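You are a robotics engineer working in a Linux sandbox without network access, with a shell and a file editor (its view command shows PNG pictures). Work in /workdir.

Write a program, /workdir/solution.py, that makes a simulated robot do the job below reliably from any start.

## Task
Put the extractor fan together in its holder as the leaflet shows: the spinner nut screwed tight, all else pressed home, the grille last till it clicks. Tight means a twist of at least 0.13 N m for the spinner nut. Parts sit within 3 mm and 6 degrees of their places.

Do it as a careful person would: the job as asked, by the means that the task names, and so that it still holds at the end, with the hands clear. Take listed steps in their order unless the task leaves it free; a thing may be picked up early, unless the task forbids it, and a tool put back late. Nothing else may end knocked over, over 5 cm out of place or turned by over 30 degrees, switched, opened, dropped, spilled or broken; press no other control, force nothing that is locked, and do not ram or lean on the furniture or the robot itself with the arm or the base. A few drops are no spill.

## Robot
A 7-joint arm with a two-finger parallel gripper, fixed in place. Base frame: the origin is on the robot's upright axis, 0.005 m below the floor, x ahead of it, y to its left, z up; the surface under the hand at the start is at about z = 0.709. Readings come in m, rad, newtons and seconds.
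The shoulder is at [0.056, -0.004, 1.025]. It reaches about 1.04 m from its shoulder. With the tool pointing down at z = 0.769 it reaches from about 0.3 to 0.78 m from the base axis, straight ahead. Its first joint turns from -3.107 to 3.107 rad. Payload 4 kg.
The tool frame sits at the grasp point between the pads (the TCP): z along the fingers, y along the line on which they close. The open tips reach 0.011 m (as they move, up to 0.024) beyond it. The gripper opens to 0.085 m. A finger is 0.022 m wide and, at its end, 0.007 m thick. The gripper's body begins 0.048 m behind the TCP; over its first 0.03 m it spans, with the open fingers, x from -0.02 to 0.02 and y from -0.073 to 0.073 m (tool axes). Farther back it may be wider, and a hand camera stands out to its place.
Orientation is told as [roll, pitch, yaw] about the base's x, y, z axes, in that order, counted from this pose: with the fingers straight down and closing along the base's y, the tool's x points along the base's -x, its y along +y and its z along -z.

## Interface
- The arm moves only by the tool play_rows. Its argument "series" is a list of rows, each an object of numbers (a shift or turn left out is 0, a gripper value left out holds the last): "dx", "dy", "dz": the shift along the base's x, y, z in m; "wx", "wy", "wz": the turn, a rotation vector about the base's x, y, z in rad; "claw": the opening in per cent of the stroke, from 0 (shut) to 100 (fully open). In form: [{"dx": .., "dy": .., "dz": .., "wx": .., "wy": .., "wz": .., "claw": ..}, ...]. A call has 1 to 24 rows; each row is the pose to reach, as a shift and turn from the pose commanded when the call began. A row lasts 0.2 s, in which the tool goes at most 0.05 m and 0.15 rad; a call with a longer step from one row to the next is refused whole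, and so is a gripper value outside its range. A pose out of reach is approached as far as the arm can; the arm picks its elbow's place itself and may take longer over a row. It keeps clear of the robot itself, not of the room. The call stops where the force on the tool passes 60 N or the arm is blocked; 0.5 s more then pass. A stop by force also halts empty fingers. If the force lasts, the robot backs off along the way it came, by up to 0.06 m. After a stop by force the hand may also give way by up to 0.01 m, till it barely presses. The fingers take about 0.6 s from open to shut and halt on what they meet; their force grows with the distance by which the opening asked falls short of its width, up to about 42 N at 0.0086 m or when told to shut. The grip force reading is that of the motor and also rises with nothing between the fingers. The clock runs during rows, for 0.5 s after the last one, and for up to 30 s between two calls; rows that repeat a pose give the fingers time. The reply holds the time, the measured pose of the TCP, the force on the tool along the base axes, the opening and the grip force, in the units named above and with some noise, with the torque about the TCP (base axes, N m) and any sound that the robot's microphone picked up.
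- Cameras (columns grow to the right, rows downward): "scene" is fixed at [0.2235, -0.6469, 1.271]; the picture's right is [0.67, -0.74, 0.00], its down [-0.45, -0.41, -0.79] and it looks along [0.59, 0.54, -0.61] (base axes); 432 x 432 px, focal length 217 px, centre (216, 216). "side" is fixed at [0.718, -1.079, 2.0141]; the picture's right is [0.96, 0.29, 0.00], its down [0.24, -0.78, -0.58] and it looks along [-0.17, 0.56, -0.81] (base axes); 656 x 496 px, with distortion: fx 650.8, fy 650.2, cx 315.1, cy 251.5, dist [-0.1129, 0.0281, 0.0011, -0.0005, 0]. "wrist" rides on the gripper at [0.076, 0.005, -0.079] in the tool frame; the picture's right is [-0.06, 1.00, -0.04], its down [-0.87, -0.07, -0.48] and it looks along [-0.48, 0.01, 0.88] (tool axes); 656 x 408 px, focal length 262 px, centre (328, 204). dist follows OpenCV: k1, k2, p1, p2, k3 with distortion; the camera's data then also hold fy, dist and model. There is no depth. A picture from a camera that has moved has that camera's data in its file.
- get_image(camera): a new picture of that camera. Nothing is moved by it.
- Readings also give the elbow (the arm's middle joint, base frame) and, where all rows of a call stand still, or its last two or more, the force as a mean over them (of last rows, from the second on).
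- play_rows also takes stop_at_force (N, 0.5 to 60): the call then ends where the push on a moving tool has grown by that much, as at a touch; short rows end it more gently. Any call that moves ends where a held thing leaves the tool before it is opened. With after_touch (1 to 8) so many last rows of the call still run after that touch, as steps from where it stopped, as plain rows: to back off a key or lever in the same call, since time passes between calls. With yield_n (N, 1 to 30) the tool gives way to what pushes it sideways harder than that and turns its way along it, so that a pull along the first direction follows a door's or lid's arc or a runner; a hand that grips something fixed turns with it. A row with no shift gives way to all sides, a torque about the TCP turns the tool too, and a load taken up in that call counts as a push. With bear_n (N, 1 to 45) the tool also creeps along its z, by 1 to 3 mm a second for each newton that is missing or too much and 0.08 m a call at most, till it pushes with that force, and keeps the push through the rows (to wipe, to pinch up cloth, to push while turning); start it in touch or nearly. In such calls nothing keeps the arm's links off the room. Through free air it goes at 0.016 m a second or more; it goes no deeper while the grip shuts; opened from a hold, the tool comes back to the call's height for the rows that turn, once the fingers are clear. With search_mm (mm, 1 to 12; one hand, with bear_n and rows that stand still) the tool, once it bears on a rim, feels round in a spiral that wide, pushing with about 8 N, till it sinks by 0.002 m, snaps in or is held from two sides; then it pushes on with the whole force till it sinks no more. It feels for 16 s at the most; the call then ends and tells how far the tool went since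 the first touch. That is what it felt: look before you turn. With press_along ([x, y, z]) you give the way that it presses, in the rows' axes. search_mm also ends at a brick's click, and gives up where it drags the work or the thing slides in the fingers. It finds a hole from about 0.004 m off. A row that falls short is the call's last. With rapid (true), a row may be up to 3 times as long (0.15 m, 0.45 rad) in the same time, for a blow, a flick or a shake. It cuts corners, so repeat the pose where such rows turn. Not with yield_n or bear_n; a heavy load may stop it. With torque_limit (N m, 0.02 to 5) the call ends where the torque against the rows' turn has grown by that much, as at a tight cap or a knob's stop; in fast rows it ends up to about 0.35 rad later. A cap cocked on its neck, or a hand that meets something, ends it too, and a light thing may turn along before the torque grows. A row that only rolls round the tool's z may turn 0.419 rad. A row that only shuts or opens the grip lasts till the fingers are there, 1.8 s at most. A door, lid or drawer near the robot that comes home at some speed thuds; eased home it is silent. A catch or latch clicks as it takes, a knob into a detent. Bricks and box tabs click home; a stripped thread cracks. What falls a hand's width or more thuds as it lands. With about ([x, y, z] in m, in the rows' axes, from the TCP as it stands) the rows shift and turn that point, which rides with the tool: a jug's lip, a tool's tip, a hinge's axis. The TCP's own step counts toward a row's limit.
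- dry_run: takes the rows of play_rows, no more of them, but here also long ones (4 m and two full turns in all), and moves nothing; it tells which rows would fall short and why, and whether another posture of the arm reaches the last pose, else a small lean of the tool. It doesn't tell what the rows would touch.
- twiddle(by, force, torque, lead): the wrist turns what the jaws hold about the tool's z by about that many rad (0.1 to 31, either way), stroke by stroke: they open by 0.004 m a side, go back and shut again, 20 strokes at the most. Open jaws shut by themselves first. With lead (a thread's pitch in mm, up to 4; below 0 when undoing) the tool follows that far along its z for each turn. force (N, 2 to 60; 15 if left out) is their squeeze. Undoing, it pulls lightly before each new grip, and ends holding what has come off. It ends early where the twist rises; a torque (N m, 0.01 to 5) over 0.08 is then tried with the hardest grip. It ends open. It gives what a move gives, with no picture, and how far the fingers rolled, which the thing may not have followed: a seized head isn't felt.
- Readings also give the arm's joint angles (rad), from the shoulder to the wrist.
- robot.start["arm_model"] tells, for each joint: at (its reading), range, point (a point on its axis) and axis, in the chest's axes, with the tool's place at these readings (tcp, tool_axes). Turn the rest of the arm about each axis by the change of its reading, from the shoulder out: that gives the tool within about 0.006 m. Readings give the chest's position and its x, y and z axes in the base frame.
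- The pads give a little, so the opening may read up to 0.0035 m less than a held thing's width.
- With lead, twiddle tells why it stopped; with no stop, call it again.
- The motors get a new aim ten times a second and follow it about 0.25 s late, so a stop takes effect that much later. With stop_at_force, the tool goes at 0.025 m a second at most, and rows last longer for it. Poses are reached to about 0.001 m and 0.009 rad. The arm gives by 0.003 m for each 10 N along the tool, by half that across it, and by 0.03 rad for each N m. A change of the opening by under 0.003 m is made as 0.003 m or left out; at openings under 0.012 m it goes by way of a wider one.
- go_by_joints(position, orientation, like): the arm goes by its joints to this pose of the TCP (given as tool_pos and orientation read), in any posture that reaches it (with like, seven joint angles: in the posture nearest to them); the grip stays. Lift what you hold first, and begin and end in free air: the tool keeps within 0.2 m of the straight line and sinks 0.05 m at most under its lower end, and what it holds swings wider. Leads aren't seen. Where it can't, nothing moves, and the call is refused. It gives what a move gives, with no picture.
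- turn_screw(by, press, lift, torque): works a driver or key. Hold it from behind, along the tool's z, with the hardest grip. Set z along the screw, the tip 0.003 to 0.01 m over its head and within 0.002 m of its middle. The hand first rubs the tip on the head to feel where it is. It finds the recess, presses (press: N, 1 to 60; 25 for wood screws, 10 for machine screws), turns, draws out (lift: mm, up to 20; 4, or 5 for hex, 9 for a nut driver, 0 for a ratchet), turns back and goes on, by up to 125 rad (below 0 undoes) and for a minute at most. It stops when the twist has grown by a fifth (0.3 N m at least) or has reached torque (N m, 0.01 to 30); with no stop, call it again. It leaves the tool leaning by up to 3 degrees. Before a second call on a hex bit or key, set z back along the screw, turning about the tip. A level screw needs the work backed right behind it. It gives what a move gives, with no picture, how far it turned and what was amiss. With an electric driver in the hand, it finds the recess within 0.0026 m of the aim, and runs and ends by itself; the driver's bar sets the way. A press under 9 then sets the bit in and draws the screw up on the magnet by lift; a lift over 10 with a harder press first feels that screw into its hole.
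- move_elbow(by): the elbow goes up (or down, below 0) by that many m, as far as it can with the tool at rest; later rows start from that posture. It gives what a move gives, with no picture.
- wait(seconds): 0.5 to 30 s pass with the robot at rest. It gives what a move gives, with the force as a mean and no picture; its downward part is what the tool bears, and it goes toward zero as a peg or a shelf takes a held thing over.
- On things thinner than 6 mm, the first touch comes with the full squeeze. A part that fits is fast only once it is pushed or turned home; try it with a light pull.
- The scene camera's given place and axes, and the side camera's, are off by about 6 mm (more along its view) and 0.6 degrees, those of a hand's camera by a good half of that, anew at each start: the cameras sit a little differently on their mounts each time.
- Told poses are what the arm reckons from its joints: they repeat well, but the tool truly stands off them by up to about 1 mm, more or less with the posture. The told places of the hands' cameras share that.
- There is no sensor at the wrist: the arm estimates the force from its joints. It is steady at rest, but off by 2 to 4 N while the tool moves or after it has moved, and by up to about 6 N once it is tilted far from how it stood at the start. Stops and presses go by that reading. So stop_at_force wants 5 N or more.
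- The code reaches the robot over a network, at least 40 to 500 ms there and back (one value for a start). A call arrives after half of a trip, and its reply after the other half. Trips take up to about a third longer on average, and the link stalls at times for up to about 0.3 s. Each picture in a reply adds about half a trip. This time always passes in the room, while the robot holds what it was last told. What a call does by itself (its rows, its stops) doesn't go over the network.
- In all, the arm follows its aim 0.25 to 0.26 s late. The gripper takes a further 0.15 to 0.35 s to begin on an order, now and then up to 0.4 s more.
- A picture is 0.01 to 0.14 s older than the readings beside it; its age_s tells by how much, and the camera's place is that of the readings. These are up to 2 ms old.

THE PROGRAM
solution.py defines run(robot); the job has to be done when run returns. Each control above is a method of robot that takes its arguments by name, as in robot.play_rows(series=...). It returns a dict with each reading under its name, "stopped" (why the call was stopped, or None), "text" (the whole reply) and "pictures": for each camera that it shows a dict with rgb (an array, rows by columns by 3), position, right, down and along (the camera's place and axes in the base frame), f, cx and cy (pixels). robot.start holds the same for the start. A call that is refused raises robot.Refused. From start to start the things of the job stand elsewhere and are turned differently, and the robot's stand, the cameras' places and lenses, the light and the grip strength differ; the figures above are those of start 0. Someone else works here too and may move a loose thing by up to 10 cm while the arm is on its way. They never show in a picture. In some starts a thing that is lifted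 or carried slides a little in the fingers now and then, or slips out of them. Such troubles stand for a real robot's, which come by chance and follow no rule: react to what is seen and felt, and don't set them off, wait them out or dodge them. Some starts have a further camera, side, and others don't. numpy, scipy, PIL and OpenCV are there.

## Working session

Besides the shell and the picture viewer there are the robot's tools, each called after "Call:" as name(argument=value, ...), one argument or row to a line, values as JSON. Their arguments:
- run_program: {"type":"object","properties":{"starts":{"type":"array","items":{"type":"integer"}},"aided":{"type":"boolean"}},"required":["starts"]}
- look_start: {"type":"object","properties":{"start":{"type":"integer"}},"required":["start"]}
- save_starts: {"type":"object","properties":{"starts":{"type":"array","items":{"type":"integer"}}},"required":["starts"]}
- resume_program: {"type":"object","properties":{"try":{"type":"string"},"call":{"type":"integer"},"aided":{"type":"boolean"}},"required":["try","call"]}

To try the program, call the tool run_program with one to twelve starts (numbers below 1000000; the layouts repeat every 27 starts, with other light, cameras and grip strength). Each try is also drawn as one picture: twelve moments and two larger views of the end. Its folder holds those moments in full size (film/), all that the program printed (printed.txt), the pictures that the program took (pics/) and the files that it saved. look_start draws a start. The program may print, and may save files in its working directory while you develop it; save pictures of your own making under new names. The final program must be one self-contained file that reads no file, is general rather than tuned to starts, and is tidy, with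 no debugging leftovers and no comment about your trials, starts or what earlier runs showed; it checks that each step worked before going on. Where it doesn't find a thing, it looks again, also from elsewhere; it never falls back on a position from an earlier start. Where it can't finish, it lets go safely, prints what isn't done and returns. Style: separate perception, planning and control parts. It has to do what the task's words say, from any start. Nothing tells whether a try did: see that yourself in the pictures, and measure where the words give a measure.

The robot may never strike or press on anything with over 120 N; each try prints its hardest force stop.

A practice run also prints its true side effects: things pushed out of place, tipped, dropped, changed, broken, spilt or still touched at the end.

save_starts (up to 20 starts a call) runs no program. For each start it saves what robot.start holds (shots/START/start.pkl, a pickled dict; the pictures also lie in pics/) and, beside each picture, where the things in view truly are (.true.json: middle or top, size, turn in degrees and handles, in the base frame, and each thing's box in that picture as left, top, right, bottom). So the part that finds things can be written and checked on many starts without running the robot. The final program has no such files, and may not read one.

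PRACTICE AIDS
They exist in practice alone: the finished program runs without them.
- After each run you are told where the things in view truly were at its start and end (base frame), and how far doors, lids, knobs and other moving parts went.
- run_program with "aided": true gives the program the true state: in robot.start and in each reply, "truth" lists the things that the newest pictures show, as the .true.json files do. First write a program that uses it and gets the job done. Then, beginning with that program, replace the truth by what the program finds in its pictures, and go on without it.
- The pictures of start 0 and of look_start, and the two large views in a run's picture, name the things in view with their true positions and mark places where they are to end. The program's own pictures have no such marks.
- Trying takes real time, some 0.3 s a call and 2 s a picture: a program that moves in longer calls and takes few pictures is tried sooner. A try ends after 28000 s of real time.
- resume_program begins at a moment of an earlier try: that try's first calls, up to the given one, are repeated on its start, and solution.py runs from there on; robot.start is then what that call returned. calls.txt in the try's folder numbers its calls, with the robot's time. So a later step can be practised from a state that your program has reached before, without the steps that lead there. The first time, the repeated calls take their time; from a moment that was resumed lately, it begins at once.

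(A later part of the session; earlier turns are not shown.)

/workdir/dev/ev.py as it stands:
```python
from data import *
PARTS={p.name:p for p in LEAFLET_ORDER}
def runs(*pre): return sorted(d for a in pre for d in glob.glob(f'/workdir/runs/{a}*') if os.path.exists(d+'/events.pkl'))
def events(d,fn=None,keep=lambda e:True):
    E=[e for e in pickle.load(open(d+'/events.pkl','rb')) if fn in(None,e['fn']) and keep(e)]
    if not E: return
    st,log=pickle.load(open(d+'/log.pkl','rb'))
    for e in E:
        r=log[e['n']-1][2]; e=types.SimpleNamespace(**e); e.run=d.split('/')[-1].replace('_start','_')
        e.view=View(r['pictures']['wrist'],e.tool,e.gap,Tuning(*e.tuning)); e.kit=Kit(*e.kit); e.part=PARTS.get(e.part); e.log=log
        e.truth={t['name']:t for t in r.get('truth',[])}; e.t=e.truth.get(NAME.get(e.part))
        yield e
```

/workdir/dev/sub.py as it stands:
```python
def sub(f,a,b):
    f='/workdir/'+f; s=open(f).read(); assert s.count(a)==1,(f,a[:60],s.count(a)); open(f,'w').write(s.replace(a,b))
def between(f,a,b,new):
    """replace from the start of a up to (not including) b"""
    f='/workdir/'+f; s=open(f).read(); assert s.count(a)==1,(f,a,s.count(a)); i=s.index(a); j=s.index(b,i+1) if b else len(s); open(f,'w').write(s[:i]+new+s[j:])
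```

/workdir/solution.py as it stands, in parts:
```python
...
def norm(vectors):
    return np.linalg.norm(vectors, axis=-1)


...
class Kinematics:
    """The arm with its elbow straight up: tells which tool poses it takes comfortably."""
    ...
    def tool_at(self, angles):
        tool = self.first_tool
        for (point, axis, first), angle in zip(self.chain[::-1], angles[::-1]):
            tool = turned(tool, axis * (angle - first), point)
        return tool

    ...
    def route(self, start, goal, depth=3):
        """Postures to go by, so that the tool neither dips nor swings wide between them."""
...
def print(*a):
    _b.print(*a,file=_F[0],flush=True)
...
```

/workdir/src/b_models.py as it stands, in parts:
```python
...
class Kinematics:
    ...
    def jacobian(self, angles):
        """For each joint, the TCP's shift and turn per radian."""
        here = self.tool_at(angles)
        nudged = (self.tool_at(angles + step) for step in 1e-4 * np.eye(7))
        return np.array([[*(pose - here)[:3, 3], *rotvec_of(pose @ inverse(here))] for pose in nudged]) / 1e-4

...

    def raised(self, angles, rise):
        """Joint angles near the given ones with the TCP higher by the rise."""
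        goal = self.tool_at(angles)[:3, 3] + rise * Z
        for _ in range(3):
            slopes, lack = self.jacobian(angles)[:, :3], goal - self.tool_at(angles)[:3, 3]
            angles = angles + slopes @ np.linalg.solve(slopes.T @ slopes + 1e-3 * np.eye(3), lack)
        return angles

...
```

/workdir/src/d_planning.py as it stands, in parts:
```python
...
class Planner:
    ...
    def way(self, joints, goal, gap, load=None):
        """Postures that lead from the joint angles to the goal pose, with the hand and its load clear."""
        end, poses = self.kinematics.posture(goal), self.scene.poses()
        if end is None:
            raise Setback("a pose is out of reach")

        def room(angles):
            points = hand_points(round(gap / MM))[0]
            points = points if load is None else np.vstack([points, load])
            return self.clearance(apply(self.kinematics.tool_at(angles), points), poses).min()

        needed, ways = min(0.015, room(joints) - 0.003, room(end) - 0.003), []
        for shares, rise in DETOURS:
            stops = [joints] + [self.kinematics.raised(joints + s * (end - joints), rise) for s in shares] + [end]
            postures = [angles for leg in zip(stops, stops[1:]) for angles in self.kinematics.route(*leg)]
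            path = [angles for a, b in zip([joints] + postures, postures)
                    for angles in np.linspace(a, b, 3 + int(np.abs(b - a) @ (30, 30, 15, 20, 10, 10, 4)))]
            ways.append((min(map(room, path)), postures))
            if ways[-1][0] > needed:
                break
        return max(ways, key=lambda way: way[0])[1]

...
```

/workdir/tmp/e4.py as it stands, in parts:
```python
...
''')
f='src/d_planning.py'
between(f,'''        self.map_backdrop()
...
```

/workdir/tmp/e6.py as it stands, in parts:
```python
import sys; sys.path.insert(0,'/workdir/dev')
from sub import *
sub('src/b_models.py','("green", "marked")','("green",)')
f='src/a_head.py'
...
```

```bash
cd /workdir && cat src/c1_view.py src/c2_housing.py; cat dev/build.sh dev/trace.py dev/drop.py dev/rep.py dev/sub.py
```

```text
# ======================================================================================
# Perception: pictures of the hand's camera
# ======================================================================================

HUES = {"blue": (221, 22, 0.38), "orange": (28, 17, 0.42), "red": (0, 18, 0.38)}    # middle, spread, least saturation


@dataclass(frozen=True, eq=False)
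class Tuning:
    """What is learnt about camera and light: the error of its told pose, and two colours."""
    mount: np.ndarray = field(default_factory=lambda: np.eye(4))
    white: np.ndarray = field(default_factory=lambda: np.full(3, 180.0))
    table: np.ndarray = field(default_factory=lambda: np.zeros(3))


def chroma_of(colours):
    logs = np.log(colours + 6)
    return logs - logs.mean(-1, keepdims=True)


def grown(mask, pixels):
    """The mask widened by so many pixels, or narrowed if they are negative."""
    disc = cv2.getStructuringElement(cv2.MORPH_ELLIPSE, (2 * abs(pixels) + 1,) * 2)
    return (cv2.dilate if pixels > 0 else cv2.erode)(mask.astype(np.uint8), disc) > 0


def sample(image, pixels, smoothly=cv2.INTER_LINEAR):
    """The image's values at a list or a table of pixel positions."""
    if len(pixels) == 0:
        return np.zeros((0, *image.shape[2:]))
    table = np.asarray(pixels, np.float32).reshape(len(pixels), -1, 2)
    values = cv2.remap(np.asarray(image, np.float32), table[..., 0], table[..., 1], smoothly)
    return values.reshape(np.shape(pixels)[:-1] + image.shape[2:])


def blobs_of(mask, least_area):
    """The convex outlines of a mask's patches."""
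    outlines = cv2.findContours(mask.astype(np.uint8), cv2.RETR_EXTERNAL, cv2.CHAIN_APPROX_SIMPLE)[0]
    return [hull for hull in map(cv2.convexHull, outlines) if cv2.contourArea(hull) >= least_area]


def camera_of(picture):
    return frame(np.transpose([picture["right"], picture["down"], picture["along"]]), picture["position"])


class View:
    """One picture, with the pose of the tool and the fingers' gap at that moment."""

    def __init__(self, picture, tool, gap, tuning):
        self.picture, self.tool, self.gap, self.tuning = picture, tool, gap, tuning
        self.camera = camera_of(picture) @ tuning.mount
        self.to_camera, self.eye = inverse(self.camera), self.camera[:3, 3]
        self.focal, self.centre = picture["f"], np.array([picture["cx"], picture["cy"]]) - 0.5

    def retuned(self, tuning):
        return View(self.picture, self.tool, self.gap, tuning)

    def flatten(self, local):
        """Pixel positions of points in the camera's frame."""
        return self.centre + self.focal * local[..., :2] / np.maximum(local[..., 2:], 0.005)

    def pixels(self, points):
        return self.flatten(apply(self.to_camera, points))

    def values(self, image, points):
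        return sample(image, self.pixels(points))

    def on_level(self, pixels, level):
        """Where the rays through pixels meet a horizontal plane."""
        rays = (pixels - self.centre) / self.focal @ self.camera[:3, :2].T + self.camera[:3, 2]
        return self.eye + rays * (level - self.eye[2]) / np.minimum(rays[..., 2:], -0.01)

    def mask_of(self, clouds):
        """The pixels that the convex hulls of some clouds of points cover."""
        mask = np.zeros(self.rgb.shape[:2], np.uint8)
        for cloud in clouds:
            cv2.fillConvexPoly(mask, cv2.convexHull(np.round(8 * self.pixels(cloud)).astype(np.int32)), 1, shift=3)
        return mask > 0

    def silhouette(self, pieces, pose):
        return self.mask_of(apply(pose, np.vstack(piece.rings())) for piece in pieces)

    @cached_property
    def clear(self):
        """The pixels that the hand does not cover."""
        hand = grown(self.silhouette(hand_blocks(self.gap)[:11], self.tool), 4)
        return np.pad(~hand[3:-3, 3:-3], 3)

    def behind(self, clouds):
        """The same view, but blind where some clouds of points cover it."""
        view = copy(self)
        view.clear = self.clear & ~grown(self.mask_of(clouds), 2)
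        return view

    def shows(self, pixels):
        return sample(self.clear, pixels) > 0.5

    def share_shown(self, shape, pose):
        return self.shows(self.pixels(apply(pose, shape.edges[0]))).mean()

    @cached_property
    def rgb(self):
        return np.asarray(self.picture["rgb"], np.float32)

    @cached_property
    def smooth(self):
        return cv2.GaussianBlur(self.rgb, (0, 0), 0.7)

    @cached_property
    def chroma(self):
        return chroma_of(self.smooth)

    @cached_property
    def hsv(self):
        """Hue in degrees, saturation, and brightness as a share of white."""
        return cv2.split(cv2.cvtColor(np.float32(self.smooth / self.tuning.white), cv2.COLOR_RGB2HSV))

    @cached_property
    def tints(self):
        """For each colour's name, the pixels that have it."""
        hue, saturation, light = self.hsv
        white, table = chroma_of(self.tuning.white), chroma_of(self.tuning.table)
        chroma = cv2.GaussianBlur(self.chroma, (0, 0), 0.8)
        greenness, table_greenness = (chroma - white)[..., 1], (table - white)[1]
        neutral = (greenness < 0.4 * table_greenness) & (saturation < 0.36)
        cool = (chroma - white) @ (Z - X) > 0.03
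        tints = {name: (np.abs(wrap(hue - middle, 360)) < spread) & (saturation > least) & (light > 0.1)
                 for name, (middle, spread, least) in HUES.items()}
        slits = cv2.morphologyEx(light, cv2.MORPH_BLACKHAT, np.ones((7, 7))) > 0.2
        tints.update(metal=~tints["orange"] & (light > 0.17),
                     white=(saturation < 0.14) & (light > 0.6) & (greenness < 0.5 * table_greenness),
                     pale=neutral & (light > 0.25),
                     grey=neutral & cool & (light < 0.9),
                     black=(neutral & (light < 0.8)) | (light < 0.33 * max(self.tuning.table / self.tuning.white)),
                     green=(greenness > table_greenness + 0.07) & (np.abs(hue - 130) < 35),
                     table=(norm(chroma - table) < 0.11) & ~neutral & (light > 0.15),
                     slotted=grown(grown(slits, 4), -8))
        return {**tints, "marked": ~tints["table"]}

    @cached_property
    def edginess(self):
        """From 0 to 1, how clearly the colour changes along each of eight directions."""
        right, down = (cv2.Sobel(self.smooth, -1, *order, scale=1 / 8) for order in ((1, 0), (0, 1)))
        slopes = np.array([norm(cv2.addWeighted(right, np.cos(a), down, np.sin(a), 0)) for a in np.arange(8) * np.pi / 8])
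        slopes = np.maximum(slopes - np.roll(slopes, 4, 0), 0)
        return np.float16(slopes / (slopes + 6))

    def edge_offsets(self, pixels, normals, reach):
        """How far along its normal each pixel has a colour edge nearby, and how strong that is."""
        steps = np.arange(-reach - 1, reach + 1.01, 0.5)
        across = pixels[:, None] + normals[:, None] * steps[:, None]
        tangents = normals[:, None, ::-1] * [1, -1]
        profiles = np.mean([sample(self.rgb, across + k * tangents, cv2.INTER_CUBIC) for k in (-1, 0, 1)], 0)
        slopes = norm(profiles[:, 2:] - profiles[:, :-2])
        before, here, after, steps = slopes[:, :-2], slopes[:, 1:-1], slopes[:, 2:], steps[2:-2]
        peaks = here * (here > before) * (here >= after)
        best = np.arange(len(pixels)), (peaks * np.exp(-(steps / reach) ** 2)).argmax(1)
        fraction = (after - before)[best] / np.maximum((2 * here - before - after)[best], 1e-3)
        return steps[best[1]] + 0.25 * np.clip(fraction, -1, 1), peaks[best]

    def outline(self, shape, to_camera):
        """The shape's edge points in sight, with their pixels and their normals in the picture."""
        points, along = shape.visible_edges(inverse(to_camera)[:3, 3])
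        pixels = self.flatten(apply(to_camera, points))
        normals = unit(self.flatten(apply(to_camera, points + 0.1 * MM * along)) - pixels)[:, ::-1] * [1, -1]
        seen = self.shows(pixels)
        return points[seen], pixels[seen], normals[seen]


def fit_edges(views, shape, to_camera, spread, reaches=(3, 2, 1.5, 1.5)):
    """Fit the parameters of to_camera(parameters, view), zero at first, to the edges in the views.

    The spread tells how far each may stray. Returns them, and the share of the edges that show.
    """
    spread = np.asarray(spread, float)
    parameters = np.zeros(len(spread))
    for reach in reaches:
        rows = [np.zeros((0, len(spread) + 2))]
        for view in views:
            points, pixels, normals = view.outline(shape, to_camera(parameters, view))
            if len(points):
                nudged = (view.flatten(apply(to_camera(parameters + step, view), points))
                          for step in 1e-3 * np.diag(spread))
                slopes = [1e3 * ((moved - pixels) * normals).sum(1) for moved in nudged]
                rows.append(np.transpose([*view.edge_offsets(pixels, normals, reach), *slopes]))
        rows = np.vstack(rows)
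        if len(rows) < 10:
            return parameters, 0.0
        offsets, strengths, slopes = rows[:, 0], np.minimum(rows[:, 1] / 20, 1), rows[:, 2:]
        step = np.zeros(len(spread))
        for softness in np.linspace(reach, reach / 4, 8):
            weighted = slopes.T * strengths / (1 + ((offsets - slopes @ step) / softness) ** 2)
            step = np.linalg.solve(weighted @ slopes + np.eye(len(spread)), weighted @ offsets - parameters / spread)
        parameters = parameters + step * spread
    return parameters, float(np.mean(strengths * (np.abs(offsets - slopes @ step) < 0.9)))


def nudge(parameters):
    """A small motion from three shifts and a rotation vector."""
    return shift(parameters[:3]) @ turn(parameters[3:6])


# ======================================================================================
# Perception: the housing and the table
# ======================================================================================

MOUNT_SPREAD = np.array([4 * MM, 4 * MM, 6 * MM, 0.008, 0.008, 0.008])


def spot_housing(view, level):
    """The pixels of the blue and the orange socket, if the view shows the housing near that level."""
    kit = Kit()
    warmth = np.uint8(np.clip(128 + 60 * (view.chroma[..., 0] - view.chroma[..., 2]), 0, 255))
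    warmer = (np.float32(warmth) - cv2.medianBlur(warmth, 41)) / 60 * view.clear
    plate = kit.metres([(x, y, 0) for x in (-62, -50, 50, 62) for y in (-62, -50, 50, 62)])
    duct = kit.drum(34, -20, 0).rings()[0]
    sockets, walls = [], []
    for part, contrast in ((TIMER, -warmer), (TERMINAL, warmer)):
        blobs = [blob for least in (0.15, 0.3, 0.5) for blob in blobs_of(contrast > least, 50)]
        boxes = [cv2.minAreaRect(np.float32(view.on_level(blob[:, 0], level)[:, :2])) for blob in blobs]
        sockets.append([(np.array([*middle, level]), max(sides) / (part.body[0] + 8) / MM)
                        for middle, sides, _ in boxes if 0.25 < min(sides) / max(sides) < 0.8])
        corners = kit.socket(part, 2).rings()[0]
        walls.append((np.linspace(corners, np.roll(corners, 1, 0), 8).reshape(-1, 3), grown(contrast > 0.15, 1)))
    best, best_score = None, 0.5
    for (blue, blue_scale), (orange, orange_scale) in itertools.product(*sockets):
        scale = norm(blue - orange) / (2 * TIMER.seat[0] * MM)
        if 0.55 < scale < 1.8 and max(abs(blue_scale / scale - 1), abs(orange_scale / scale - 1)) < 0.2:
            pose = shift((blue + orange) / 2) @ turn(Z * heading(blue - orange)) @ frame(scale * np.eye(3))
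            plate_light, duct_light = (view.values(view.hsv[2], apply(pose, points)) for points in (plate, duct))
            score = np.mean(plate_light > 1.7 * np.percentile(duct_light, 30))
            score *= np.prod([view.values(tinted, apply(pose, wall)).mean() for wall, tinted in walls])
            if score > best_score:
                best, best_score = view.pixels([blue, orange]), score
    return best


def triangulate_housing(views, level):
    """A first pose and width of the housing, and the camera's error, from views that show it."""
    spots = [(view, pixels) for view in views if (pixels := spot_housing(view, level)) is not None]
    if len(spots) < 2:
        return None
    sockets = np.array([TIMER.seat, TERMINAL.seat]) + 4 * Z

    def misfit(guess):
        points = apply(shift(guess[:3]) @ turn(Z * guess[3]), sockets * guess[4] * MM)
        errors = [view.flatten(apply(inverse(view.camera @ nudge(guess[5:])), points)) - pixels for view, pixels in spots]
        return np.r_[np.ravel(errors), (guess[4] - 1) / 0.2, guess[5:] / MOUNT_SPREAD]

    blue, orange = (spots[0][0].on_level(pixel, level) for pixel in spots[0][1])
    guess = np.r_[(blue + orange) / 2, heading(blue - orange), 1, np.zeros(6)]
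    guess = least_squares(misfit, guess, loss="soft_l1", x_scale=0.01).x
    return shift(guess[:3]) @ turn(Z * guess[3]), guess[4] * MM, nudge(guess[5:])


def calibrate(views, housing, kit, level_spread, tall_spread):
    """Fit the housing's pose, the kit's scale and the camera's error to close views all round."""
    def to_camera(guess, view):
        stretch = frame(np.diag(1 + guess[[4, 4, 5]]))
        return inverse(view.camera @ nudge(guess[6:])) @ housing @ shift(guess[:3]) @ turn(Z * guess[3]) @ stretch

    spread = [5 * MM, 5 * MM, level_spread, 0.05, 0.03, tall_spread, *MOUNT_SPREAD]
    guess, support = fit_edges(views, kit.housing, to_camera, spread, (3, 3, 2, 2, 1.5, 1.5))
    if support < 0.4:
        raise Setback("the housing does not match its drawing")
    kit = Kit(kit.wide * (1 + guess[4]), kit.tall * (1 + guess[5]))
    return housing @ shift(guess[:3]) @ turn(Z * guess[3]), kit, nudge(guess[6:])


def learn_colours(views, housing, kit):
    """The views' tuning, with the white of the housing's plate and the colour of the table round it."""
    plate = [(x, y, 0) for x in (-62, -50, 50, 62) for y in (-62, -50, 50, 62)]
    table = [(x, y, -PLATE_HEIGHT) for x in range(-300, 301, 15) for y in range(-150, 91, 15) if abs(x) > 130]
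    colours = []
    for points in (plate, table):
        spots = [view.pixels(apply(housing, kit.metres(points))) for view in views]
        colours.append(np.vstack([sample(view.smooth, pixels)[view.shows(pixels)] for view, pixels in zip(views, spots)]))
    chromas = chroma_of(colours[1])
    alike = max((norm(chromas - chroma) < 0.05 for chroma in chromas[::10]), key=np.sum)
    return Tuning(views[0].tuning.mount, np.median(colours[0], 0), np.median(colours[1][alike], 0))


class Table:
    """A map of the table top, as a grid of cells in the housing's axes."""
    CELL = 0.004
    CORNER = np.array([-0.9, -0.5])

    def __init__(self, housing, level, views):
        self.level = level
        self.frame = frame(housing[:3, :3], [*housing[:2, 3], level])
        xs, ys = np.meshgrid(*(np.arange(end, -end, self.CELL) for end in self.CORNER))
        self.cells = apply(self.frame, np.dstack([xs, ys, 0 * xs]))
        seen = in_sight = 0
        for view in views:
            seen = seen + grown(grown(view.values(view.tints["table"] & view.clear, self.cells) > 0.5, -2), 2)
            in_sight = in_sight + view.values(view.clear, self.cells)
        _, patches, stats, _ = cv2.connectedComponentsWithStats(np.uint8(seen > 0))
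        self.bare = patches == 1 + stats[1:, cv2.CC_STAT_AREA].argmax()
        self.empty = self.bare & (seen > 0.7 * in_sight)
        outline = cv2.convexHull(cv2.findNonZero(np.uint8(self.bare)))
        self.top = cv2.fillConvexPoly(np.zeros(xs.shape, np.uint8), outline, 1) > 0

    def values(self, grid, points):
        return sample(grid, (apply(inverse(self.frame), points)[..., :2] - self.CORNER) / self.CELL)


#!/bin/bash
# build.sh [final]
cd /workdir; if [ "$1" = final ]; then cat src/*.py > solution.py; else cat src/*.py dev/trace.py > solution.py; fi; python3 -B -c "import solution" && wc -l solution.py


# ---------------- dev trace (not part of the final program) ----------------
import pickle as _pk, time as _tm, traceback as _tb
_NAME={MOTOR:'fan motor',IMPELLER:'impeller',NUT:'spinner nut',TIMER:'timer module',TERMINAL:'terminal block',CAPACITOR:'capacitor',SENSOR:'humidity sensor',GRILLE:'front grille'}
import builtins as _b
_F=[None]
def print(*a):
    _b.print(*a,file=_F[0],flush=True)
_LOG=[]; _S=dict(part=None,truth={})
def _r(x,k=1,n=1): return np.round(np.asarray(x,float)*k,n).tolist()
class _Tap:
    def __init__(s,robot): s.r=robot; s.start=robot.start; s.Refused=robot.Refused
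    def __getattr__(s,name):
        def f(**kw):
            try: d=getattr(s.r,name)(**kw)
            except s.Refused as e: _LOG.append((name,kw,str(e))); print('   .%d'%len(_LOG),name,'REFUSED',e); raise
            _LOG.append((name,kw,d)); n=len(_LOG)
            if name=='get_image':
                t=[t for t in d.get('truth',[]) if t['name']==_NAME.get(_S['part'])]
                a=_S['scout'].arm; print('   .%d pic'%n,*[(x['centre'],x['yaw'],x['tilt'])+(('inhand',_r(apply(inverse(a.pose),x['centre']),1e3,0)) if a.held_gap else ()) for x in t])
            else:
                o={k:v for k,v in kw.items() if k not in('series','position','orientation','like')}
                if 'series' in kw: l=kw['series'][-1]; o['d']=_r([l.get(k,0) for k in('dx','dy','dz')],1e3)
                print('   .%d'%n,name[:4],o or '','t%.0f'%d['time'],_r(d['tool_pos'],1e3),_r(d['orientation'],1,2),'F',_r(d['force'],1,0),'g%.1f'%(d['finger_gap']*1e3),(d['stopped'] or '').replace('the force on the tool changed by as much as was asked','F').replace('stopped in ','').split('; the commanded')[0][:150],*re.findall('rolled: .*',d['text']),*re.findall('heard: .*',d['text']))
            return d
        return f
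def _wrap(owner,name,before=None,after=None):
    old=getattr(owner,name) if owner else globals()[name]
    def f(*a,**k):
        if before: before(*a,**k)
        r=old(*a,**k)
        if after: after(r,*a,**k)
        return r
    setattr(owner,name,f) if owner else globals().__setitem__(name,f)
def _inst(s,part): _S['part']=part; print('==',part.name,'call',len(_LOG),'cpu %.0f'%_tm.process_time())
_wrap(Fitter,'install',_inst)
_wrap(Scout,'measure_workplace',None,lambda r,s,h:print('SCENE',_r(s.scene.housing[:3,3],1e3),_r(heading(s.scene.housing[:,0]),57.3),_r([s.scene.kit.wide,s.scene.kit.tall],1e3,3),'zt',_r(s.scene.table.level,1e3),'mount',_r(s.tuning.mount[:3,3],1e3),'missing',[p.name for p in LEAFLET_ORDER if p not in s.scene.loose]))
_wrap(Planner,'next_move',None,lambda m,s,p,*a:print(' PLAN',_r(apply(s.scene.loose[p],s.scene.kit.metres((0,0,p.height/2))),1e3),'flips',flips_needed(s.scene.loose[p]),'mount' if m.mounts else ('to',_r(m.target[:2,3],1e3,0),flips_needed(m.target)),'pitch',_r(angle_between((s.scene.loose[p]@m.hold)[:3,2],-Z),57.3,0),'w',_r([m.width,m.opening],1e3)))
_wrap(None,'track_held',None,lambda r,p,k,v,h,**kw:print(' HELD d',_r(apply(r[0],k.middle(p))-apply(h,k.middle(p)),1e3),_r(rotvec_of(r[0]@inverse(h)),57.3),'s%.2f'%r[1]))
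_wrap(None,'track_housing',None,lambda r,s,*a:print(' HOUSE d',_r((r-s.housing)[:2,3],1e3),_r(rotvec_of(r@inverse(s.housing))[2],57.3,2)))
_wrap(None,'marked_face',None,lambda r,p,k,vs,pose:print(' MARK',[(_r(pose[2,:3]@n,1,0),[round(m,3) for v in vs if (m:=marking(p,k,v,pose,n)) is not None]) for n in MARKED[p]]))
_wrap(None,'has_moved',None,lambda r,p,k,v,pose,*a:r and print(' MOVED',p.name,'s%.2f'%refine_pose(p,k,[v],pose)[1]))
_wrap(Fitter,'push_in',lambda s,p,h:print(' HOME',_r(h[:3,3],1e3),'mouth',_r(p.entry*s.kit.tall,1e3)))
_wrap(Fitter,'screw_on',lambda s,h:print(' HOME',_r(h[:3,3],1e3)))
_wrap(Fitter,'press_on_top',lambda s,p:print(' PRESS',p.name,'tcp expected',_r(s.scene.seat(p)[2,3]+p.height*s.kit.tall+tip_reach(0)-PAD_GIVE,1e3)))
_EV=[]
def _ev(fn,p,v,pose,out,**k):
    sc=_S['scout'].scene; t=v.tuning
    _EV.append(dict(fn=fn,n=next(i+1 for i,l in enumerate(_LOG) if l[0]=='get_image' and l[2]['pictures']['wrist'] is v.picture),part=p and p.name,tool=v.tool,gap=v.gap,tuning=(t.mount,t.white,t.table),kit=(sc.kit.wide,sc.kit.tall),housing=sc.housing,zt=sc.table.level,fitted=[q.name for q in sc.fitted],loose={q.name:x for q,x in sc.loose.items()},pose=pose,out=out,**k))
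_wrap(Scout,'explore',lambda s:_S.update(scout=s))
def _n(v): return next(i+1 for i,l in enumerate(_LOG) if l[0]=='get_image' and l[2]['pictures']['wrist'] is v.picture)
def _fallen(r,p,vs,sc,place):
    _ev('fallen',p,vs[0],place,r,views=[(_n(v),v.tool,v.gap) for v in vs],table=dict(level=sc.table.level,frame=sc.table.frame,bare=sc.table.bare,empty=sc.table.empty,top=sc.table.top))
    t=[t for l in _LOG[_n(vs[0])-1:] if l[0]=='get_image' for t in l[2].get('truth',[]) if t['name']==_NAME[p]][-1:]
    c=None if r is None else apply(r,sc.kit.metres((0,0,p.height/2)))
    print('FALLEN',p.name,None if r is None else (_r(apply(inverse(sc.housing),c),1e3,0),_r(angle_between(r[:3,2],Z),57.3,0),'s%.2f'%likeness(p,sc.kit,vs,r)[0],'table' if sc.on_table(p,r) else 'mouth' if sc.in_mouth(p,r) else 'askew'),*[('true',_r(apply(inverse(sc.housing),x['centre']),1e3,0),x['tilt']) for x in t])
_wrap(None,'search_fallen',None,_fallen)
_wrap(None,'track_held',None,lambda r,p,k,v,h,**kw:_ev('held',p,v,h,r,**kw))
_wrap(None,'track_housing',None,lambda r,s,v,*a:_ev('house',_S['part'],v,None,r))
_wrap(None,'has_moved',None,lambda r,p,k,v,pose,*a:_ev('moved',p,v,pose,r,tol=a[0]))
_run=run
def run(robot):
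    if type(robot).__name__!='Replay': _F[0]=open('trace.txt','w')
    try: _run(_Tap(robot))
    except Exception: print(_tb.format_exc())
    print('END calls',len(_LOG),'cpu %.0f'%_tm.process_time(),'mem',__import__('resource').getrusage(0).ru_maxrss//1000)
    if type(robot).__name__!='Replay': _pk.dump((dict(robot.start),_LOG),open('log.pkl','wb'))
    _pk.dump(_EV,open(robot.dir+'/events.pkl' if type(robot).__name__=='Replay' else 'events.pkl','wb'))

# ---- practice only: let go of parts over the housing, to exercise the recovery
_mount=Fitter.mount; _done=set(); _RNG=[]
def _mount2(s,part,move):
    if not _RNG: _RNG.append(np.random.default_rng(int(abs(s.scene.housing[1,3])*1e6)))
    g=_RNG[0]
    if part in _done or g.random()>{MOTOR:.35,IMPELLER:.5,GRILLE:1}.get(part,.65): _done.add(part); return _mount(s,part,move)
    _done.add(part)
    src=(s.arm.pose@s.held)[:3,3]; d=unit((src-move.target[:3,3])*[1,1,0])*g.choice([0,g.uniform(0,.04),g.uniform(0,.14),g.uniform(0,.14)])
    t=shift(d)@turned(move.target,Z*g.normal()*norm(d)*4)
    if not s.planner.reaches(t@inverse(s.held),.1): t=move.target
    s.carry(part,t,s.planner.travel_level-t[2,3])
    print('DROP',part.name,_r(apply(inverse(s.scene.housing),t[:3,3]),1e3,0)[:2])
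    s.arm.set_gap(s.arm.gap+.012)
    raise Setback('let go')
Fitter.mount=_mount2
_install=Fitter.install
def _install2(s,part):
    try: _install(s,part)
    except Impasse as e:
        print('IMPASSE',e)
        if part in (MOTOR,IMPELLER): raise
Fitter.install=_install2
_guesses=Scout.guesses
Scout.guesses=lambda s,p:itertools.islice(_guesses(s,p),2)
_lar=Scout.look_all_round; _cnt={}
def _lar2(s,p,place):
    _cnt[p]=_cnt.get(p,0)+1
    if _cnt[p]>2: raise Impasse('too many hunts')
    return _lar(s,p,place)
Scout.look_all_round=_lar2
#!/usr/bin/env python3
"""summary of the traces of the given run dirs"""
import sys,re,glob,pickle,numpy as np
for d in sorted(sum([glob.glob(f'/workdir/runs/{a}*') for a in sys.argv[1:]],[])):
    try: L=open(d+'/trace.txt').read().split('\n')
    except FileNotFoundError: print(d,'no trace'); continue
    out=[];notes=[];cur=None;n=0;t=0
    for l in L:
        if m:=re.match(r'   \.(\d+)',l): n=int(m[1]); t=(re.findall(r' t(\d+) ',l) or [t])[0]
        if l.startswith('=='): out.append(l.split()[1][:3]+':')
        elif l.startswith(' PLAN'): out[-1]+='M' if 'mount' in l else 'r'
        elif l.startswith(' PRESS'): out[-1]+='P'
        elif l.startswith('   .'):
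            if out:
                if 'search_mm' in l: out[-1]+='s'
                if ' twid' in l: out[-1]+='t'
                if 'snap' in l.split('heard')[-1] and 'heard' in l: out[-1]+='!'
            if 'REFUSED' in l: notes.append(f'.{n} refused')
            if 'heard' in l and re.sub('snap|[, ]','',l.split('heard:')[1]): notes.append(f'.{n} heard'+l.split('heard:')[1])
        elif l.startswith('SCENE'):
            if 'missing []' not in l: notes.append(l[l.index('missing'):])
        elif l and not l.startswith((' HELD',' HOUSE',' MARK',' MOVED',' HOME','END','The fan',' ~')): notes.append(f'.{n} '+l.replace('; trying again','')[:150])
    print(d.split('/')[-1],'OK ' if 'The fan is assembled.' in L else 'BAD',f't{t} n{n}',L[-2].split('calls')[-1].split(' ',2)[-1],' '.join(out))
    for x in [x for x in notes if "let go" not in x and "DROP" not in x][:int(__import__("os").environ.get("N",10))]: print("   ",re.sub(r"\.0\b|[']","",x).replace(", ",","))
def sub(f,a,b):
    f='/workdir/'+f; s=open(f).read(); assert s.count(a)==1,(f,a[:60],s.count(a)); open(f,'w').write(s.replace(a,b))
def between(f,a,b,new):
    """replace from the start of a up to (not including) b"""
    f='/workdir/'+f; s=open(f).read(); assert s.count(a)==1,(f,a,s.count(a)); i=s.index(a); j=s.index(b,i+1) if b else len(s); open(f,'w').write(s[:i]+new+s[j:])
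```

```bash
cd /workdir && ls runs | tail -30; cat dev/t_fall.py; cat dev/sec.sh; cat dev/replay.py; cat dev/t_parts.py; cat dev/t_plan.py; df -h /workdir | tail -1
```

```text
015_start128
016_start128
017_start108
017_start109
017_start112
017_start128
018_start110
018_start111
018_start113
018_start114
018_start115
018_start116
018_start117
018_start118
018_start119
018_start120
018_start121
018_start122
019_start116
020_start116
021_start116
022_start123
022_start124
022_start125
022_start126
022_start127
022_start129
022_start130
022_start131
022_start133
"""t_fall.py parts runs"""
from ev import *
def fallen(pre,parts):
    for d in runs(*pre):
        for e in events(d,'fallen',lambda e:e['part'][:3] in parts):
            t=Table.__new__(Table); t.__dict__.update(e.table)
            xs,ys=np.meshgrid(*(np.arange(end,-end,t.CELL) for end in t.CORNER)); t.cells=apply(t.frame,np.dstack([xs,ys,0*xs]))
            e.scene=Scene(e.kit,e.housing,t,{PARTS[k]:v for k,v in e.loose.items()},[PARTS[k] for k in e.fitted])
            if hasattr(e.scene,'map_backdrop'): e.scene.map_backdrop()
            e.V=[View(e.log[n-1][2]['pictures']['wrist'],tool,gap,e.view.tuning) for n,tool,gap in e.views]
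            e.t=([t for n,_,_ in e.views for t in e.log[n-1][2]['truth'] if t['name']==NAME[e.part]] or [None])[-1]
            if e.t: e.c=np.array(e.t['centre']); yield e
if __name__=='__main__':
    ims=[]
    for e in fallen(sys.argv[2:],sys.argv[1]):
        t0=time.time(); P=likely_perches(e.part,e.V,e.scene,e.pose)[:4]
        r=search_fallen(e.part,e.V,e.scene,e.pose)
        print(e.run,e.n,e.part.name[:3],np.round(apply(inverse(e.housing),e.c)/MM),e.t['tilt'],'perch',np.round(norm(P-e.c)/MM),'->',None if r is None else 'err %.1f tilt %.0f s%.2f %s'%(norm(centre(e.part,e.kit,r)-e.c)/MM,57.3*angle_between(r[:3,2],Z),likeness(e.part,e.kit,e.V,r)[0],'T' if e.scene.on_table(e.part,r) else ''),'%.0fs'%(time.time()-t0),flush=True)
        ims+=[label(draw(v,e.kit.shape(e.part),shift([9,9,0]) if r is None else r,1.4*e.kit.span(e.part),160,e.c),f'{e.run[4:]} {e.n}') for v in e.V]
    mont(ims,8,f'/workdir/tmp/f_{sys.argv[1]}.png')
#!/bin/bash
# sec.sh run from to : trace lines between two call numbers
awk -v a=$2 -v b=$3 '{ if (match($0,/^   \.[0-9]+/)) n=substr($0,5,RLENGTH-4)+0; if (n>=a && n<=b) print }' /workdir/runs/$1*/trace.txt | sed -e "s/'stop_at_force'/saf/; s/'d': //; s/, /,/g; s/\.0\([],]\)/\1/g; s/-0\([],]\)/0\1/g; s/^ *//"
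"""replay a run's log through the current (or the run's own) program; raises Stop at call n"""
import pickle,glob,sys,types,numpy as np
class Stop(BaseException): pass
class Replay:
    class Refused(Exception): pass
    def __init__(s,run,upto=10**9):
        s.dir=glob.glob(f'/workdir/runs/{run}*')[0]
        s.start,s.log=pickle.load(open(s.dir+'/log.pkl','rb')); s.i=0; s.upto=min(upto,len(s.log))
    def __getattr__(s,name):
        def f(**kw):
            if s.i>=s.upto: raise Stop()
            n,k,d=s.log[s.i]; s.i+=1
            if n!=name: print('DIVERGED at',s.i,n,name); raise Stop()
            if isinstance(d,str): raise s.Refused(d)
            return d
        return f
def frames(mod,run,upto):
    """run mod.run up to the call; returns dict function name -> locals, and the Replay"""
    r=Replay(run,upto); out={}
    try: mod.run(r)
    except Stop:
        tb=sys.exc_info()[2]
        while tb: out[tb.tb_frame.f_code.co_name]=tb.tb_frame.f_locals; tb=tb.tb_next
    return out,r
def own(run):
    """the run's own program as a module, without its trace"""
    d=glob.glob(f'/workdir/runs/{run}*')[0]; m=types.ModuleType('own'); sys.modules['own']=m
    exec(compile(open(d+'/solution.py').read().split('# ---------------- dev trace')[0],d+'/solution.py','exec'),m.__dict__); return m
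from data import *
ims=[]; marks=[]; st={p:[] for p in LEAFLET_ORDER}
for s in [int(a) for a in sys.argv[1:]] or SETS:
    D,T,H,kit,zt,V=scene(s); t0=time.time()
    sc=Scene(kit,H,Table(H,zt,V[:11])); line=[]
    for p in (GRILLE,IMPELLER,TIMER,TERMINAL,NUT,MOTOR,CAPACITOR,SENSOR):
        t=T[NAME[p]]; c=np.array(t['centre']); pl=likely_places(p,V[:5],sc); d=norm(pl[:,:2]-c[:2]) if len(pl) else np.array([9])
        ok=np.flatnonzero(d<(.05 if p is GRILLE else .03))
        vs=[v.behind([sc.holder_cloud(0)]) for v in V if v.tag==NAME[p]]
        place=pl[ok[0]] if len(ok) else np.array([*c[:2],zt])
        pose,score=find_pose(p,kit,vs,place); sc.loose[p]=pose; e=norm(centre(p,kit,pose)-c)/MM
        tilt=round(np.degrees(angle_between(pose[:3,2],Z))); bad=abs(tilt-t['tilt'])>10
        st[p].append((ok[0] if len(ok) else 99,e,score))
        if not len(ok) or ok[0]>0 or e>1.8 or bad: line.append('%s r%d e%.1f s%.2f%s'%(p.name[:5],*st[p][-1],' TILT' if bad else ''))
        if p in MARKED:
            for v in vs:
                for n in (Y,-Y,Z):
                    m=marking(p,kit,v,pose,n)
                    if m is not None: marks.append((m,abs((pose[:3,:3]@n)[2])>.5,label(draw(v,Shape([kit.block(.1,.1,9,10)]),pose,.035,100),'%.3f'%m)))
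        if e>1.8 or bad: ims+=[label(draw(v,kit.shape(p),pose,kit.shape(p).radius*1.1),s) for v in vs]
    print(s,'%.0fs'%(time.time()-t0),' | '.join(line))
for p,r in st.items(): r=np.array(r); print(p.name,'err',np.percentile(r[:,1],[50,90,100]).round(1),'score',np.percentile(r[:,2],[0,10,50]).round(2))
if ims: mont(ims[:48],8,'../tmp/a.png')
marks.sort(key=lambda m:m[0]); print('top',np.round([m[0] for m in marks if m[1]],3)[-30:]); mont([m[2] for m in marks if not m[1]],10,'../tmp/b.png')
from data import *
for s in [int(a) for a in sys.argv[1:]] or SETS:
    D,T,H,kit,zt,V=scene(s); t0=time.time(); line=[]
    sc=Scene(kit,H,Table(H,zt,V[:11]))
    for p in SEARCH_ORDER:
        pose=search_part(p,V[:5],sc); c=np.array(T[NAME[p]]['centre'])
        e=99 if pose is None else norm(centre(p,kit,pose)-c)/MM
        if e>3: line.append('SURVEY %s %.0f'%(p.name[:5],e)); pose=find_pose(p,kit,[v for v in V if v.tag==NAME[p]],np.array([*c[:2],zt]))[0]
        sc.loose[p]=pose
    t1=time.time(); K=Kinematics(D['start']); pl=Planner(K,sc,apply(inverse(V[0].tool),V[0].eye))
    for p in LEAFLET_ORDER:
        keep=sc.loose[p]; txt=p.name[:3]
        for variant in range(2 if p in MARKED and flips_needed(keep) else 1):
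            sc.loose[p]=kit.resting(p,turn(Z*np.pi*variant)@keep,sc.place(p,keep)); txt+=':'
            try:
                for i in range(5):
                    m=pl.next_move(p); pick=sc.loose[p]@m.hold; pit=round(np.degrees(angle_between(pick[:3,2],-Z)))
                    if m.mounts: txt+='M'+(str(pit) if pit else '')+('L' if p.symmetry==2 and m.width>.025 else ''); break
                    txt+=('F' if flips_needed(m.target)<flips_needed(sc.loose[p]) else 'P')+(str(pit) if pit!=28 else ''); sc.loose[p]=m.target
            except Setback as e: txt+='FAIL'
        line.append(txt); del sc.loose[p]; sc.fitted.append(p)
    print(s,'%.0f+%.0fs'%(t1-t0,time.time()-t1),' '.join(l for l in line if l[3:] not in(':M',':FM',':FM:FM')))
/dev/vda        252G  5.7G   76G   7% /
```

```bash
cd /workdir && awk '/^   \.578 /,/^   \.604 /' runs/022_start130/trace.txt | cut -c1-200
```

```text
   .578 play {'d': [0.0, 0.0, 1.1]} t1382 [307.0, -578.1, 940.0] [0.01, 0.17, 2.53] F [-1.0, 1.0, -2.0] g8.0 
   .579 play {'d': [0.0, 0.0, 0.0]} t1384 [307.0, -578.2, 940.3] [0.01, 0.17, 2.53] F [-1.0, 1.0, -2.0] g84.8 
   .580 go_b  t1394 [313.5, -583.1, 969.5] [-0.0, -0.1, -0.52] F [-1.0, 2.0, 1.0] g84.8 
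   .581 pic ([0.305, -0.608, 0.794], -81.0, 90)
   .582 go_b  t1399 [313.2, -578.2, 969.9] [-0.0, -0.1, 1.05] F [-0.0, 3.0, 1.0] g84.8 
   .583 pic ([0.305, -0.608, 0.794], -81.0, 90)
   .584 go_b  t1404 [307.7, -578.4, 968.9] [-0.0, -0.1, 2.62] F [0.0, 2.0, 2.0] g84.8 
   .585 pic ([0.305, -0.608, 0.794], -81.0, 90)
   .586 go_b  t1410 [308.4, -584.2, 969.8] [0.0, -0.1, -2.1] F [0.0, 1.0, 1.0] g84.8 
   .587 pic ([0.305, -0.608, 0.794], -81.0, 90)
FALLEN capacitor ([174.0, -17.0, -71.0], 90.0, 's0.46', 'table') ('true', [174.0, -17.0, -71.0], 90)
   .588 go_b  t1413 [265.0, -617.8, 941.1] [-0.0, 0.3, -2.88] F [-1.0, 2.0, -0.0] g84.8 
   .589 pic ([0.305, -0.608, 0.794], -81.0, 90)
   .590 go_b  t1429 [209.9, -345.3, 922.6] [0.0, -0.1, -0.78] F [-1.0, 1.0, 0.0] g84.8 
   .591 pic ([0.305, -0.608, 0.794], -81.0, 90)
 MOVED capacitor s0.10
capacitor: it moved while being looked at, or does not lie flat
   .592 play {'d': [0.0, 0.0, 0.0]} t1431 [210.0, -345.3, 922.6] [0.0, -0.1, -0.78] F [-1.0, 1.0, 0.0] g84.8 
   .593 play {'d': [0.0, 0.0, 17.6]} t1432 [209.8, -344.9, 940.4] [-0.0, -0.1, -0.78] F [-1.0, 3.0, -0.0] g84.8 
   .594 play {'d': [0.0, 0.0, 0.0]} t1433 [209.8, -344.8, 940.1] [0.0, -0.1, -0.78] F [-1.0, 3.0, -0.0] g84.8 
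   .595 go_b  t1442 [199.4, -317.1, 969.8] [0.0, -0.1, 2.36] F [0.0, 2.0, -0.0] g84.8 
   .596 pic ([0.305, -0.608, 0.794], -81.0, 90)
   .597 go_b  t1448 [198.9, -322.3, 969.4] [0.0, -0.1, -2.36] F [-1.0, 2.0, 1.0] g84.8 
   .598 pic ([0.305, -0.608, 0.794], -81.0, 90)
   .599 go_b  t1461 [204.6, -322.3, 969.9] [-0.01, -0.1, -0.52] F [1.0, 3.0, 2.0] g84.8 
   .600 pic ([0.305, -0.608, 0.794], -81.0, 90)
   .601 go_b  t1466 [205.4, -317.7, 969.5] [-0.0, -0.1, 0.78] F [-1.0, 3.0, 0.0] g84.8 
   .602 pic ([0.305, -0.608, 0.794], -81.0, 90)
FALLEN capacitor ([173.0, -17.0, -71.0], 90.0, 's0.30', 'table') ('true', [174.0, -17.0, -71.0], 90)
   .603 go_b  t1484 [321.5, -553.4, 935.2] [0.01, 0.4, 1.31] F [-1.0, 1.0, 2.0] g84.8 
   .604 pic ([0.305, -0.608, 0.794], -81.0, 90)
```

```bash
cd /workdir && grep -n -B6 -A3 REFUSED runs/022_start125/trace.txt | cut -c1-260 | head -60; grep -c REFUSED runs/*/trace.txt | grep -v ':0'
```

```text
452-   .377 play {'d': [0.0, 0.0, 0.0]} t1019 [440.7, -335.9, 794.5] [-0.0, -0.4, 0.26] F [1.0, -1.0, 2.0] g66.0 
453-   .378 go_b  t1021 [461.4, -331.3, 762.0] [0.0, -0.48, 0.28] F [1.0, 1.0, 1.0] g66.0 
454-   .379 pic ([0.472, -0.328, 0.688], 139.0, 90)
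455-   .380 play {'stop_at_force': 10, 'd': [-0.1, 0.4, -54.5]} t1024 [461.0, -330.6, 708.0] [-0.0, -0.48, 0.28] F [0.0, -0.0, 2.0] g66.0 
456-   .381 play {'d': [0.0, 0.0, 0.0]} t1026 [461.0, -330.6, 708.2] [-0.0, -0.48, 0.28] F [0.0, -0.0, 2.0] g48.0 
457-   .382 play {'d': [0.0, 0.0, 55.0]} t1027 [461.6, -329.8, 763.0] [-0.0, -0.48, 0.28] F [-1.0, -1.0, 0.0] g48.0 
458:   .383 go_by_joints REFUSED it found no way there; nothing moved
459-   .384 go_b  t1034 [479.7, -333.5, 750.4] [-0.77, -0.08, 2.13] F [-1.0, 0.0, 1.0] g48.0 
460-   .385 go_b  t1040 [454.6, -343.0, 758.0] [-0.01, 1.09, -2.34] F [-1.0, -1.0, 1.0] g48.0 
461-   .386 pic ([0.468, -0.329, 0.746], -134.0, 0, 'inhand', [-2.0, 0.0, 23.0])
--
889-   .735 go_b  t1740 [445.3, -114.3, 764.8] [-0.0, -0.48, 0.75] F [-0.0, 0.0, 2.0] g31.5 
890-   .736 pic ([0.455, -0.106, 0.688], -46.0, 90)
891-   .737 play {'stop_at_force': 10, 'd': [0.1, -0.7, -54.6]} t1744 [445.3, -115.0, 710.6] [0.0, -0.48, 0.78] F [0.0, 0.0, 2.0] g31.5 
892-   .738 play {'d': [0.0, 0.0, 0.0]} t1745 [445.3, -115.0, 710.6] [0.0, -0.48, 0.78] F [0.0, 1.0, 2.0] g14.1 
893-   .739 play {'d': [0.0, 0.0, 55.0]} t1747 [444.9, -114.8, 765.6] [0.0, -0.48, 0.78] F [-0.0, -0.0, 1.0] g14.1 
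894-   .740 go_b  t1750 [263.1, 24.0, 768.0] [-0.22, -0.55, 2.69] F [-0.0, -0.0, 0.0] g14.1 
895:   .741 go_by_joints REFUSED it found no way there; nothing moved
896:   .742 go_by_joints REFUSED it found no way there; nothing moved
897-   .743 go_b  t1752 [214.8, 18.3, 763.4] [-0.34, -0.58, -3.09] F [2.0, 0.0, 1.0] g14.1 
898:   .744 go_by_joints REFUSED it found no way there; nothing moved
899-   .745 go_b  t1753 [194.1, 10.2, 763.0] [-0.41, -0.58, -2.83] F [0.0, -2.0, 0.0] g14.1 
900:   .746 go_by_joints REFUSED it found no way there; nothing moved
901-humidity sensor: go_by_joints was refused: it found no way there; nothing moved
902-   .747 play {'d': [0.0, 0.0, 47.3]} t1754 [194.6, 10.1, 810.1] [-0.41, -0.58, -2.83] F [2.0, 0.0, 1.0] g14.1 
903-   .748 go_b  t1763 [429.9, -266.3, 759.2] [-0.0, 1.09, -1.87] F [-2.0, 0.0, 1.0] g14.1 
runs/017_start109/trace.txt:2
runs/017_start112/trace.txt:1
runs/017_start128/trace.txt:2
runs/018_start113/trace.txt:4
runs/018_start115/trace.txt:1
runs/022_start125/trace.txt:5
runs/022_start127/trace.txt:1
runs/022_start129/trace.txt:1
runs/022_start130/trace.txt:1
```

View /workdir/start0/pics/000_side.png

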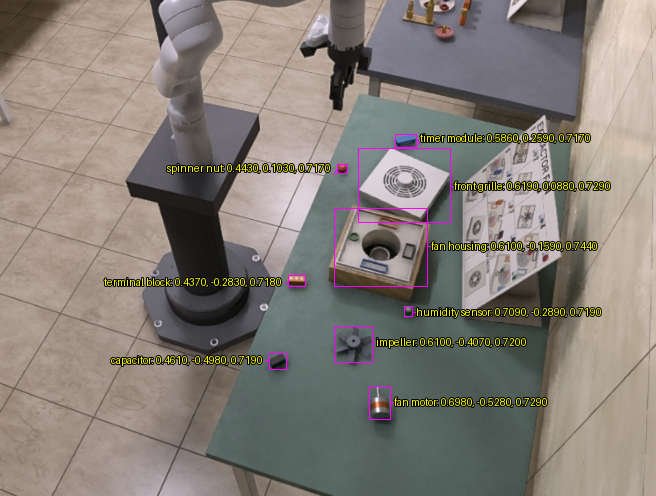

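```bash
cd /workdir && export OMP_NUM_THREADS=1 OPENBLAS_NUM_THREADS=1 && cat > dev/legs.py <<'E'
import pickle,glob,numpy as np
out=[]
for d in sorted(glob.glob('/workdir/runs/01[78]*')+glob.glob('/workdir/runs/022*')):
    try: start,log=pickle.load(open(d+'/log.pkl','rb'))
    except FileNotFoundError: continue
    st={k:start[k] for k in('arm_model','chest position')}
    j=np.array(start['joint angles']); leg=None; gf=0
    for n,kw,r in log:
        if n=='go_by_joints':
            if leg is None: leg=[d[-12:],st,j,None,gf>15]
            leg[3]=np.array(kw['like'])
        elif leg: out.append(leg); leg=None
        if isinstance(r,dict) and 'joint angles' in r: j=np.array(r['joint angles']); gf=r['gripper_force']*(r['finger_gap']>.002)
pickle.dump(out,open('/workdir/tmp/legs.pkl','wb')); print(len(out),sum(l[4] for l in out))
E
python3 dev/legs.py
cat > dev/t_route.py <<'E'
import sys,pickle; sys.path.insert(0,'/workdir')
from solution import *
R=[]
for d,st,a,b,held in pickle.load(open('/workdir/tmp/legs.pkl','rb')):
    if not held and len(R)%3: R.append(None); continue
    K=Kinematics(st); P=K.route(a,b)
    path=np.array([K.tool_at(q)[:3,3] for u,v in zip([a]+P,P) for q in np.linspace(u,v,9)])
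    p0,p1=path[0],path[-1]; t=np.clip((path-p0)@(p1-p0)/max(norm(p1-p0)**2,1e-9),0,1)
    stray=norm((path-p0-np.outer(t,p1-p0))[:,:2]).max()
    R.append((held,len(P),stray,min(p0[2],p1[2])-path[:,2].min(),norm(path[:,:2]).min(),max((np.abs(q)-K.limits).max() for q in P),path[:,2].max()-max(p0[2],p1[2])))
R=np.array([r for r in R if r])
for h in(0,1):
    r=R[R[:,0]==h]; print('held',h,len(r),'stops',np.bincount(r[:,1].astype(int)),'stray',np.percentile(r[:,2],[50,90,99,100]).round(3),'dip',r[:,3].max().round(3),'radius',np.sort(r[:,4])[:4].round(2),'limit',np.sort(r[:,5])[-4:].round(2),'rise',np.percentile(r[:,6],[50,90,100]).round(3))
E
dev/build.sh final && python3 dev/t_route.py
```

```text
2419 338
1913 solution.py
held 0 697 stops [  0 651  44   2] stray [0.009 0.042 0.174 0.307] dip 0.015 radius [0.34 0.35 0.36 0.36] limit [-0.08 -0.07 -0.06  0.  ] rise [0.    0.    0.042]
held 1 338 stops [  0 278  22  24  14] stray [0.016 0.062 0.156 0.265] dip 0.014 radius [0.18 0.19 0.19 0.3 ] limit [-0.12 -0.12 -0.11 -0.1 ] rise [0.    0.    0.028]
```

```bash
cd /workdir && export OMP_NUM_THREADS=1 OPENBLAS_NUM_THREADS=1 && cat > /tmp/e.py <<'E'
import sys; sys.path.insert(0,'/workdir/dev')
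from sub import *
between('src/b_models.py','    def raised(self',None,'''    def shifted(self, angles, offset):
        """The joint angles, changed at shoulder and elbow so as to shift the TCP by the offset."""
        goal = self.tool_at(angles)[:3, 3] + offset
        for _ in range(4):
            slopes = self.jacobian(angles)[:, :3] * np.c_[[1, 1, 0, 1, 0, 0, 0]]
            step = slopes @ np.linalg.solve(slopes.T @ slopes + 3e-3 * np.eye(3), goal - self.tool_at(angles)[:3, 3])
            angles = np.clip(angles + step, 0.05 - self.limits, self.limits - 0.05)
        return angles

    def route(self, start, goal, depth=3):
        """Postures to go by, so that the tool neither dips nor swings wide between them."""
        path = np.array([self.tool_at(angles)[:3, 3] for angles in np.linspace(start, goal, 9)])
        stray = path - np.linspace(path[0], path[-1], 9)
        wide = norm(stray).max() > 0.05 + 0.15 * norm(path[-1] - path[0])
        if depth == 0 or (path[:, 2].min() > path[[0, -1], 2].min() - 0.015 and not wide):
            return [goal]
        middle = self.shifted((start + goal) / 2, -stray[4])
        return self.route(start, middle, depth - 1) + self.route(middle, goal, depth - 1)


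''')
sub('src/d_planning.py','self.kinematics.raised(joints + s * (end - joints), rise)','self.kinematics.shifted(joints + s * (end - joints), rise * Z)')
E
python3 /tmp/e.py; grep -n "raised" src/*.py; dev/build.sh final && python3 dev/t_route.py
```

```text
1915 solution.py
held 0 697 stops [  0 656  38   2   1] stray [0.009 0.036 0.148 0.162] dip 0.014 radius [0.25 0.34 0.35 0.36] limit [-0.08 -0.07 -0.06 -0.05] rise [0.    0.    0.041]
held 1 338 stops [  0 275  25  23  15] stray [0.013 0.035 0.075 0.114] dip 0.015 radius [0.18 0.19 0.35 0.36] limit [-0.13 -0.12 -0.12 -0.1 ] rise [0.    0.    0.014]
```

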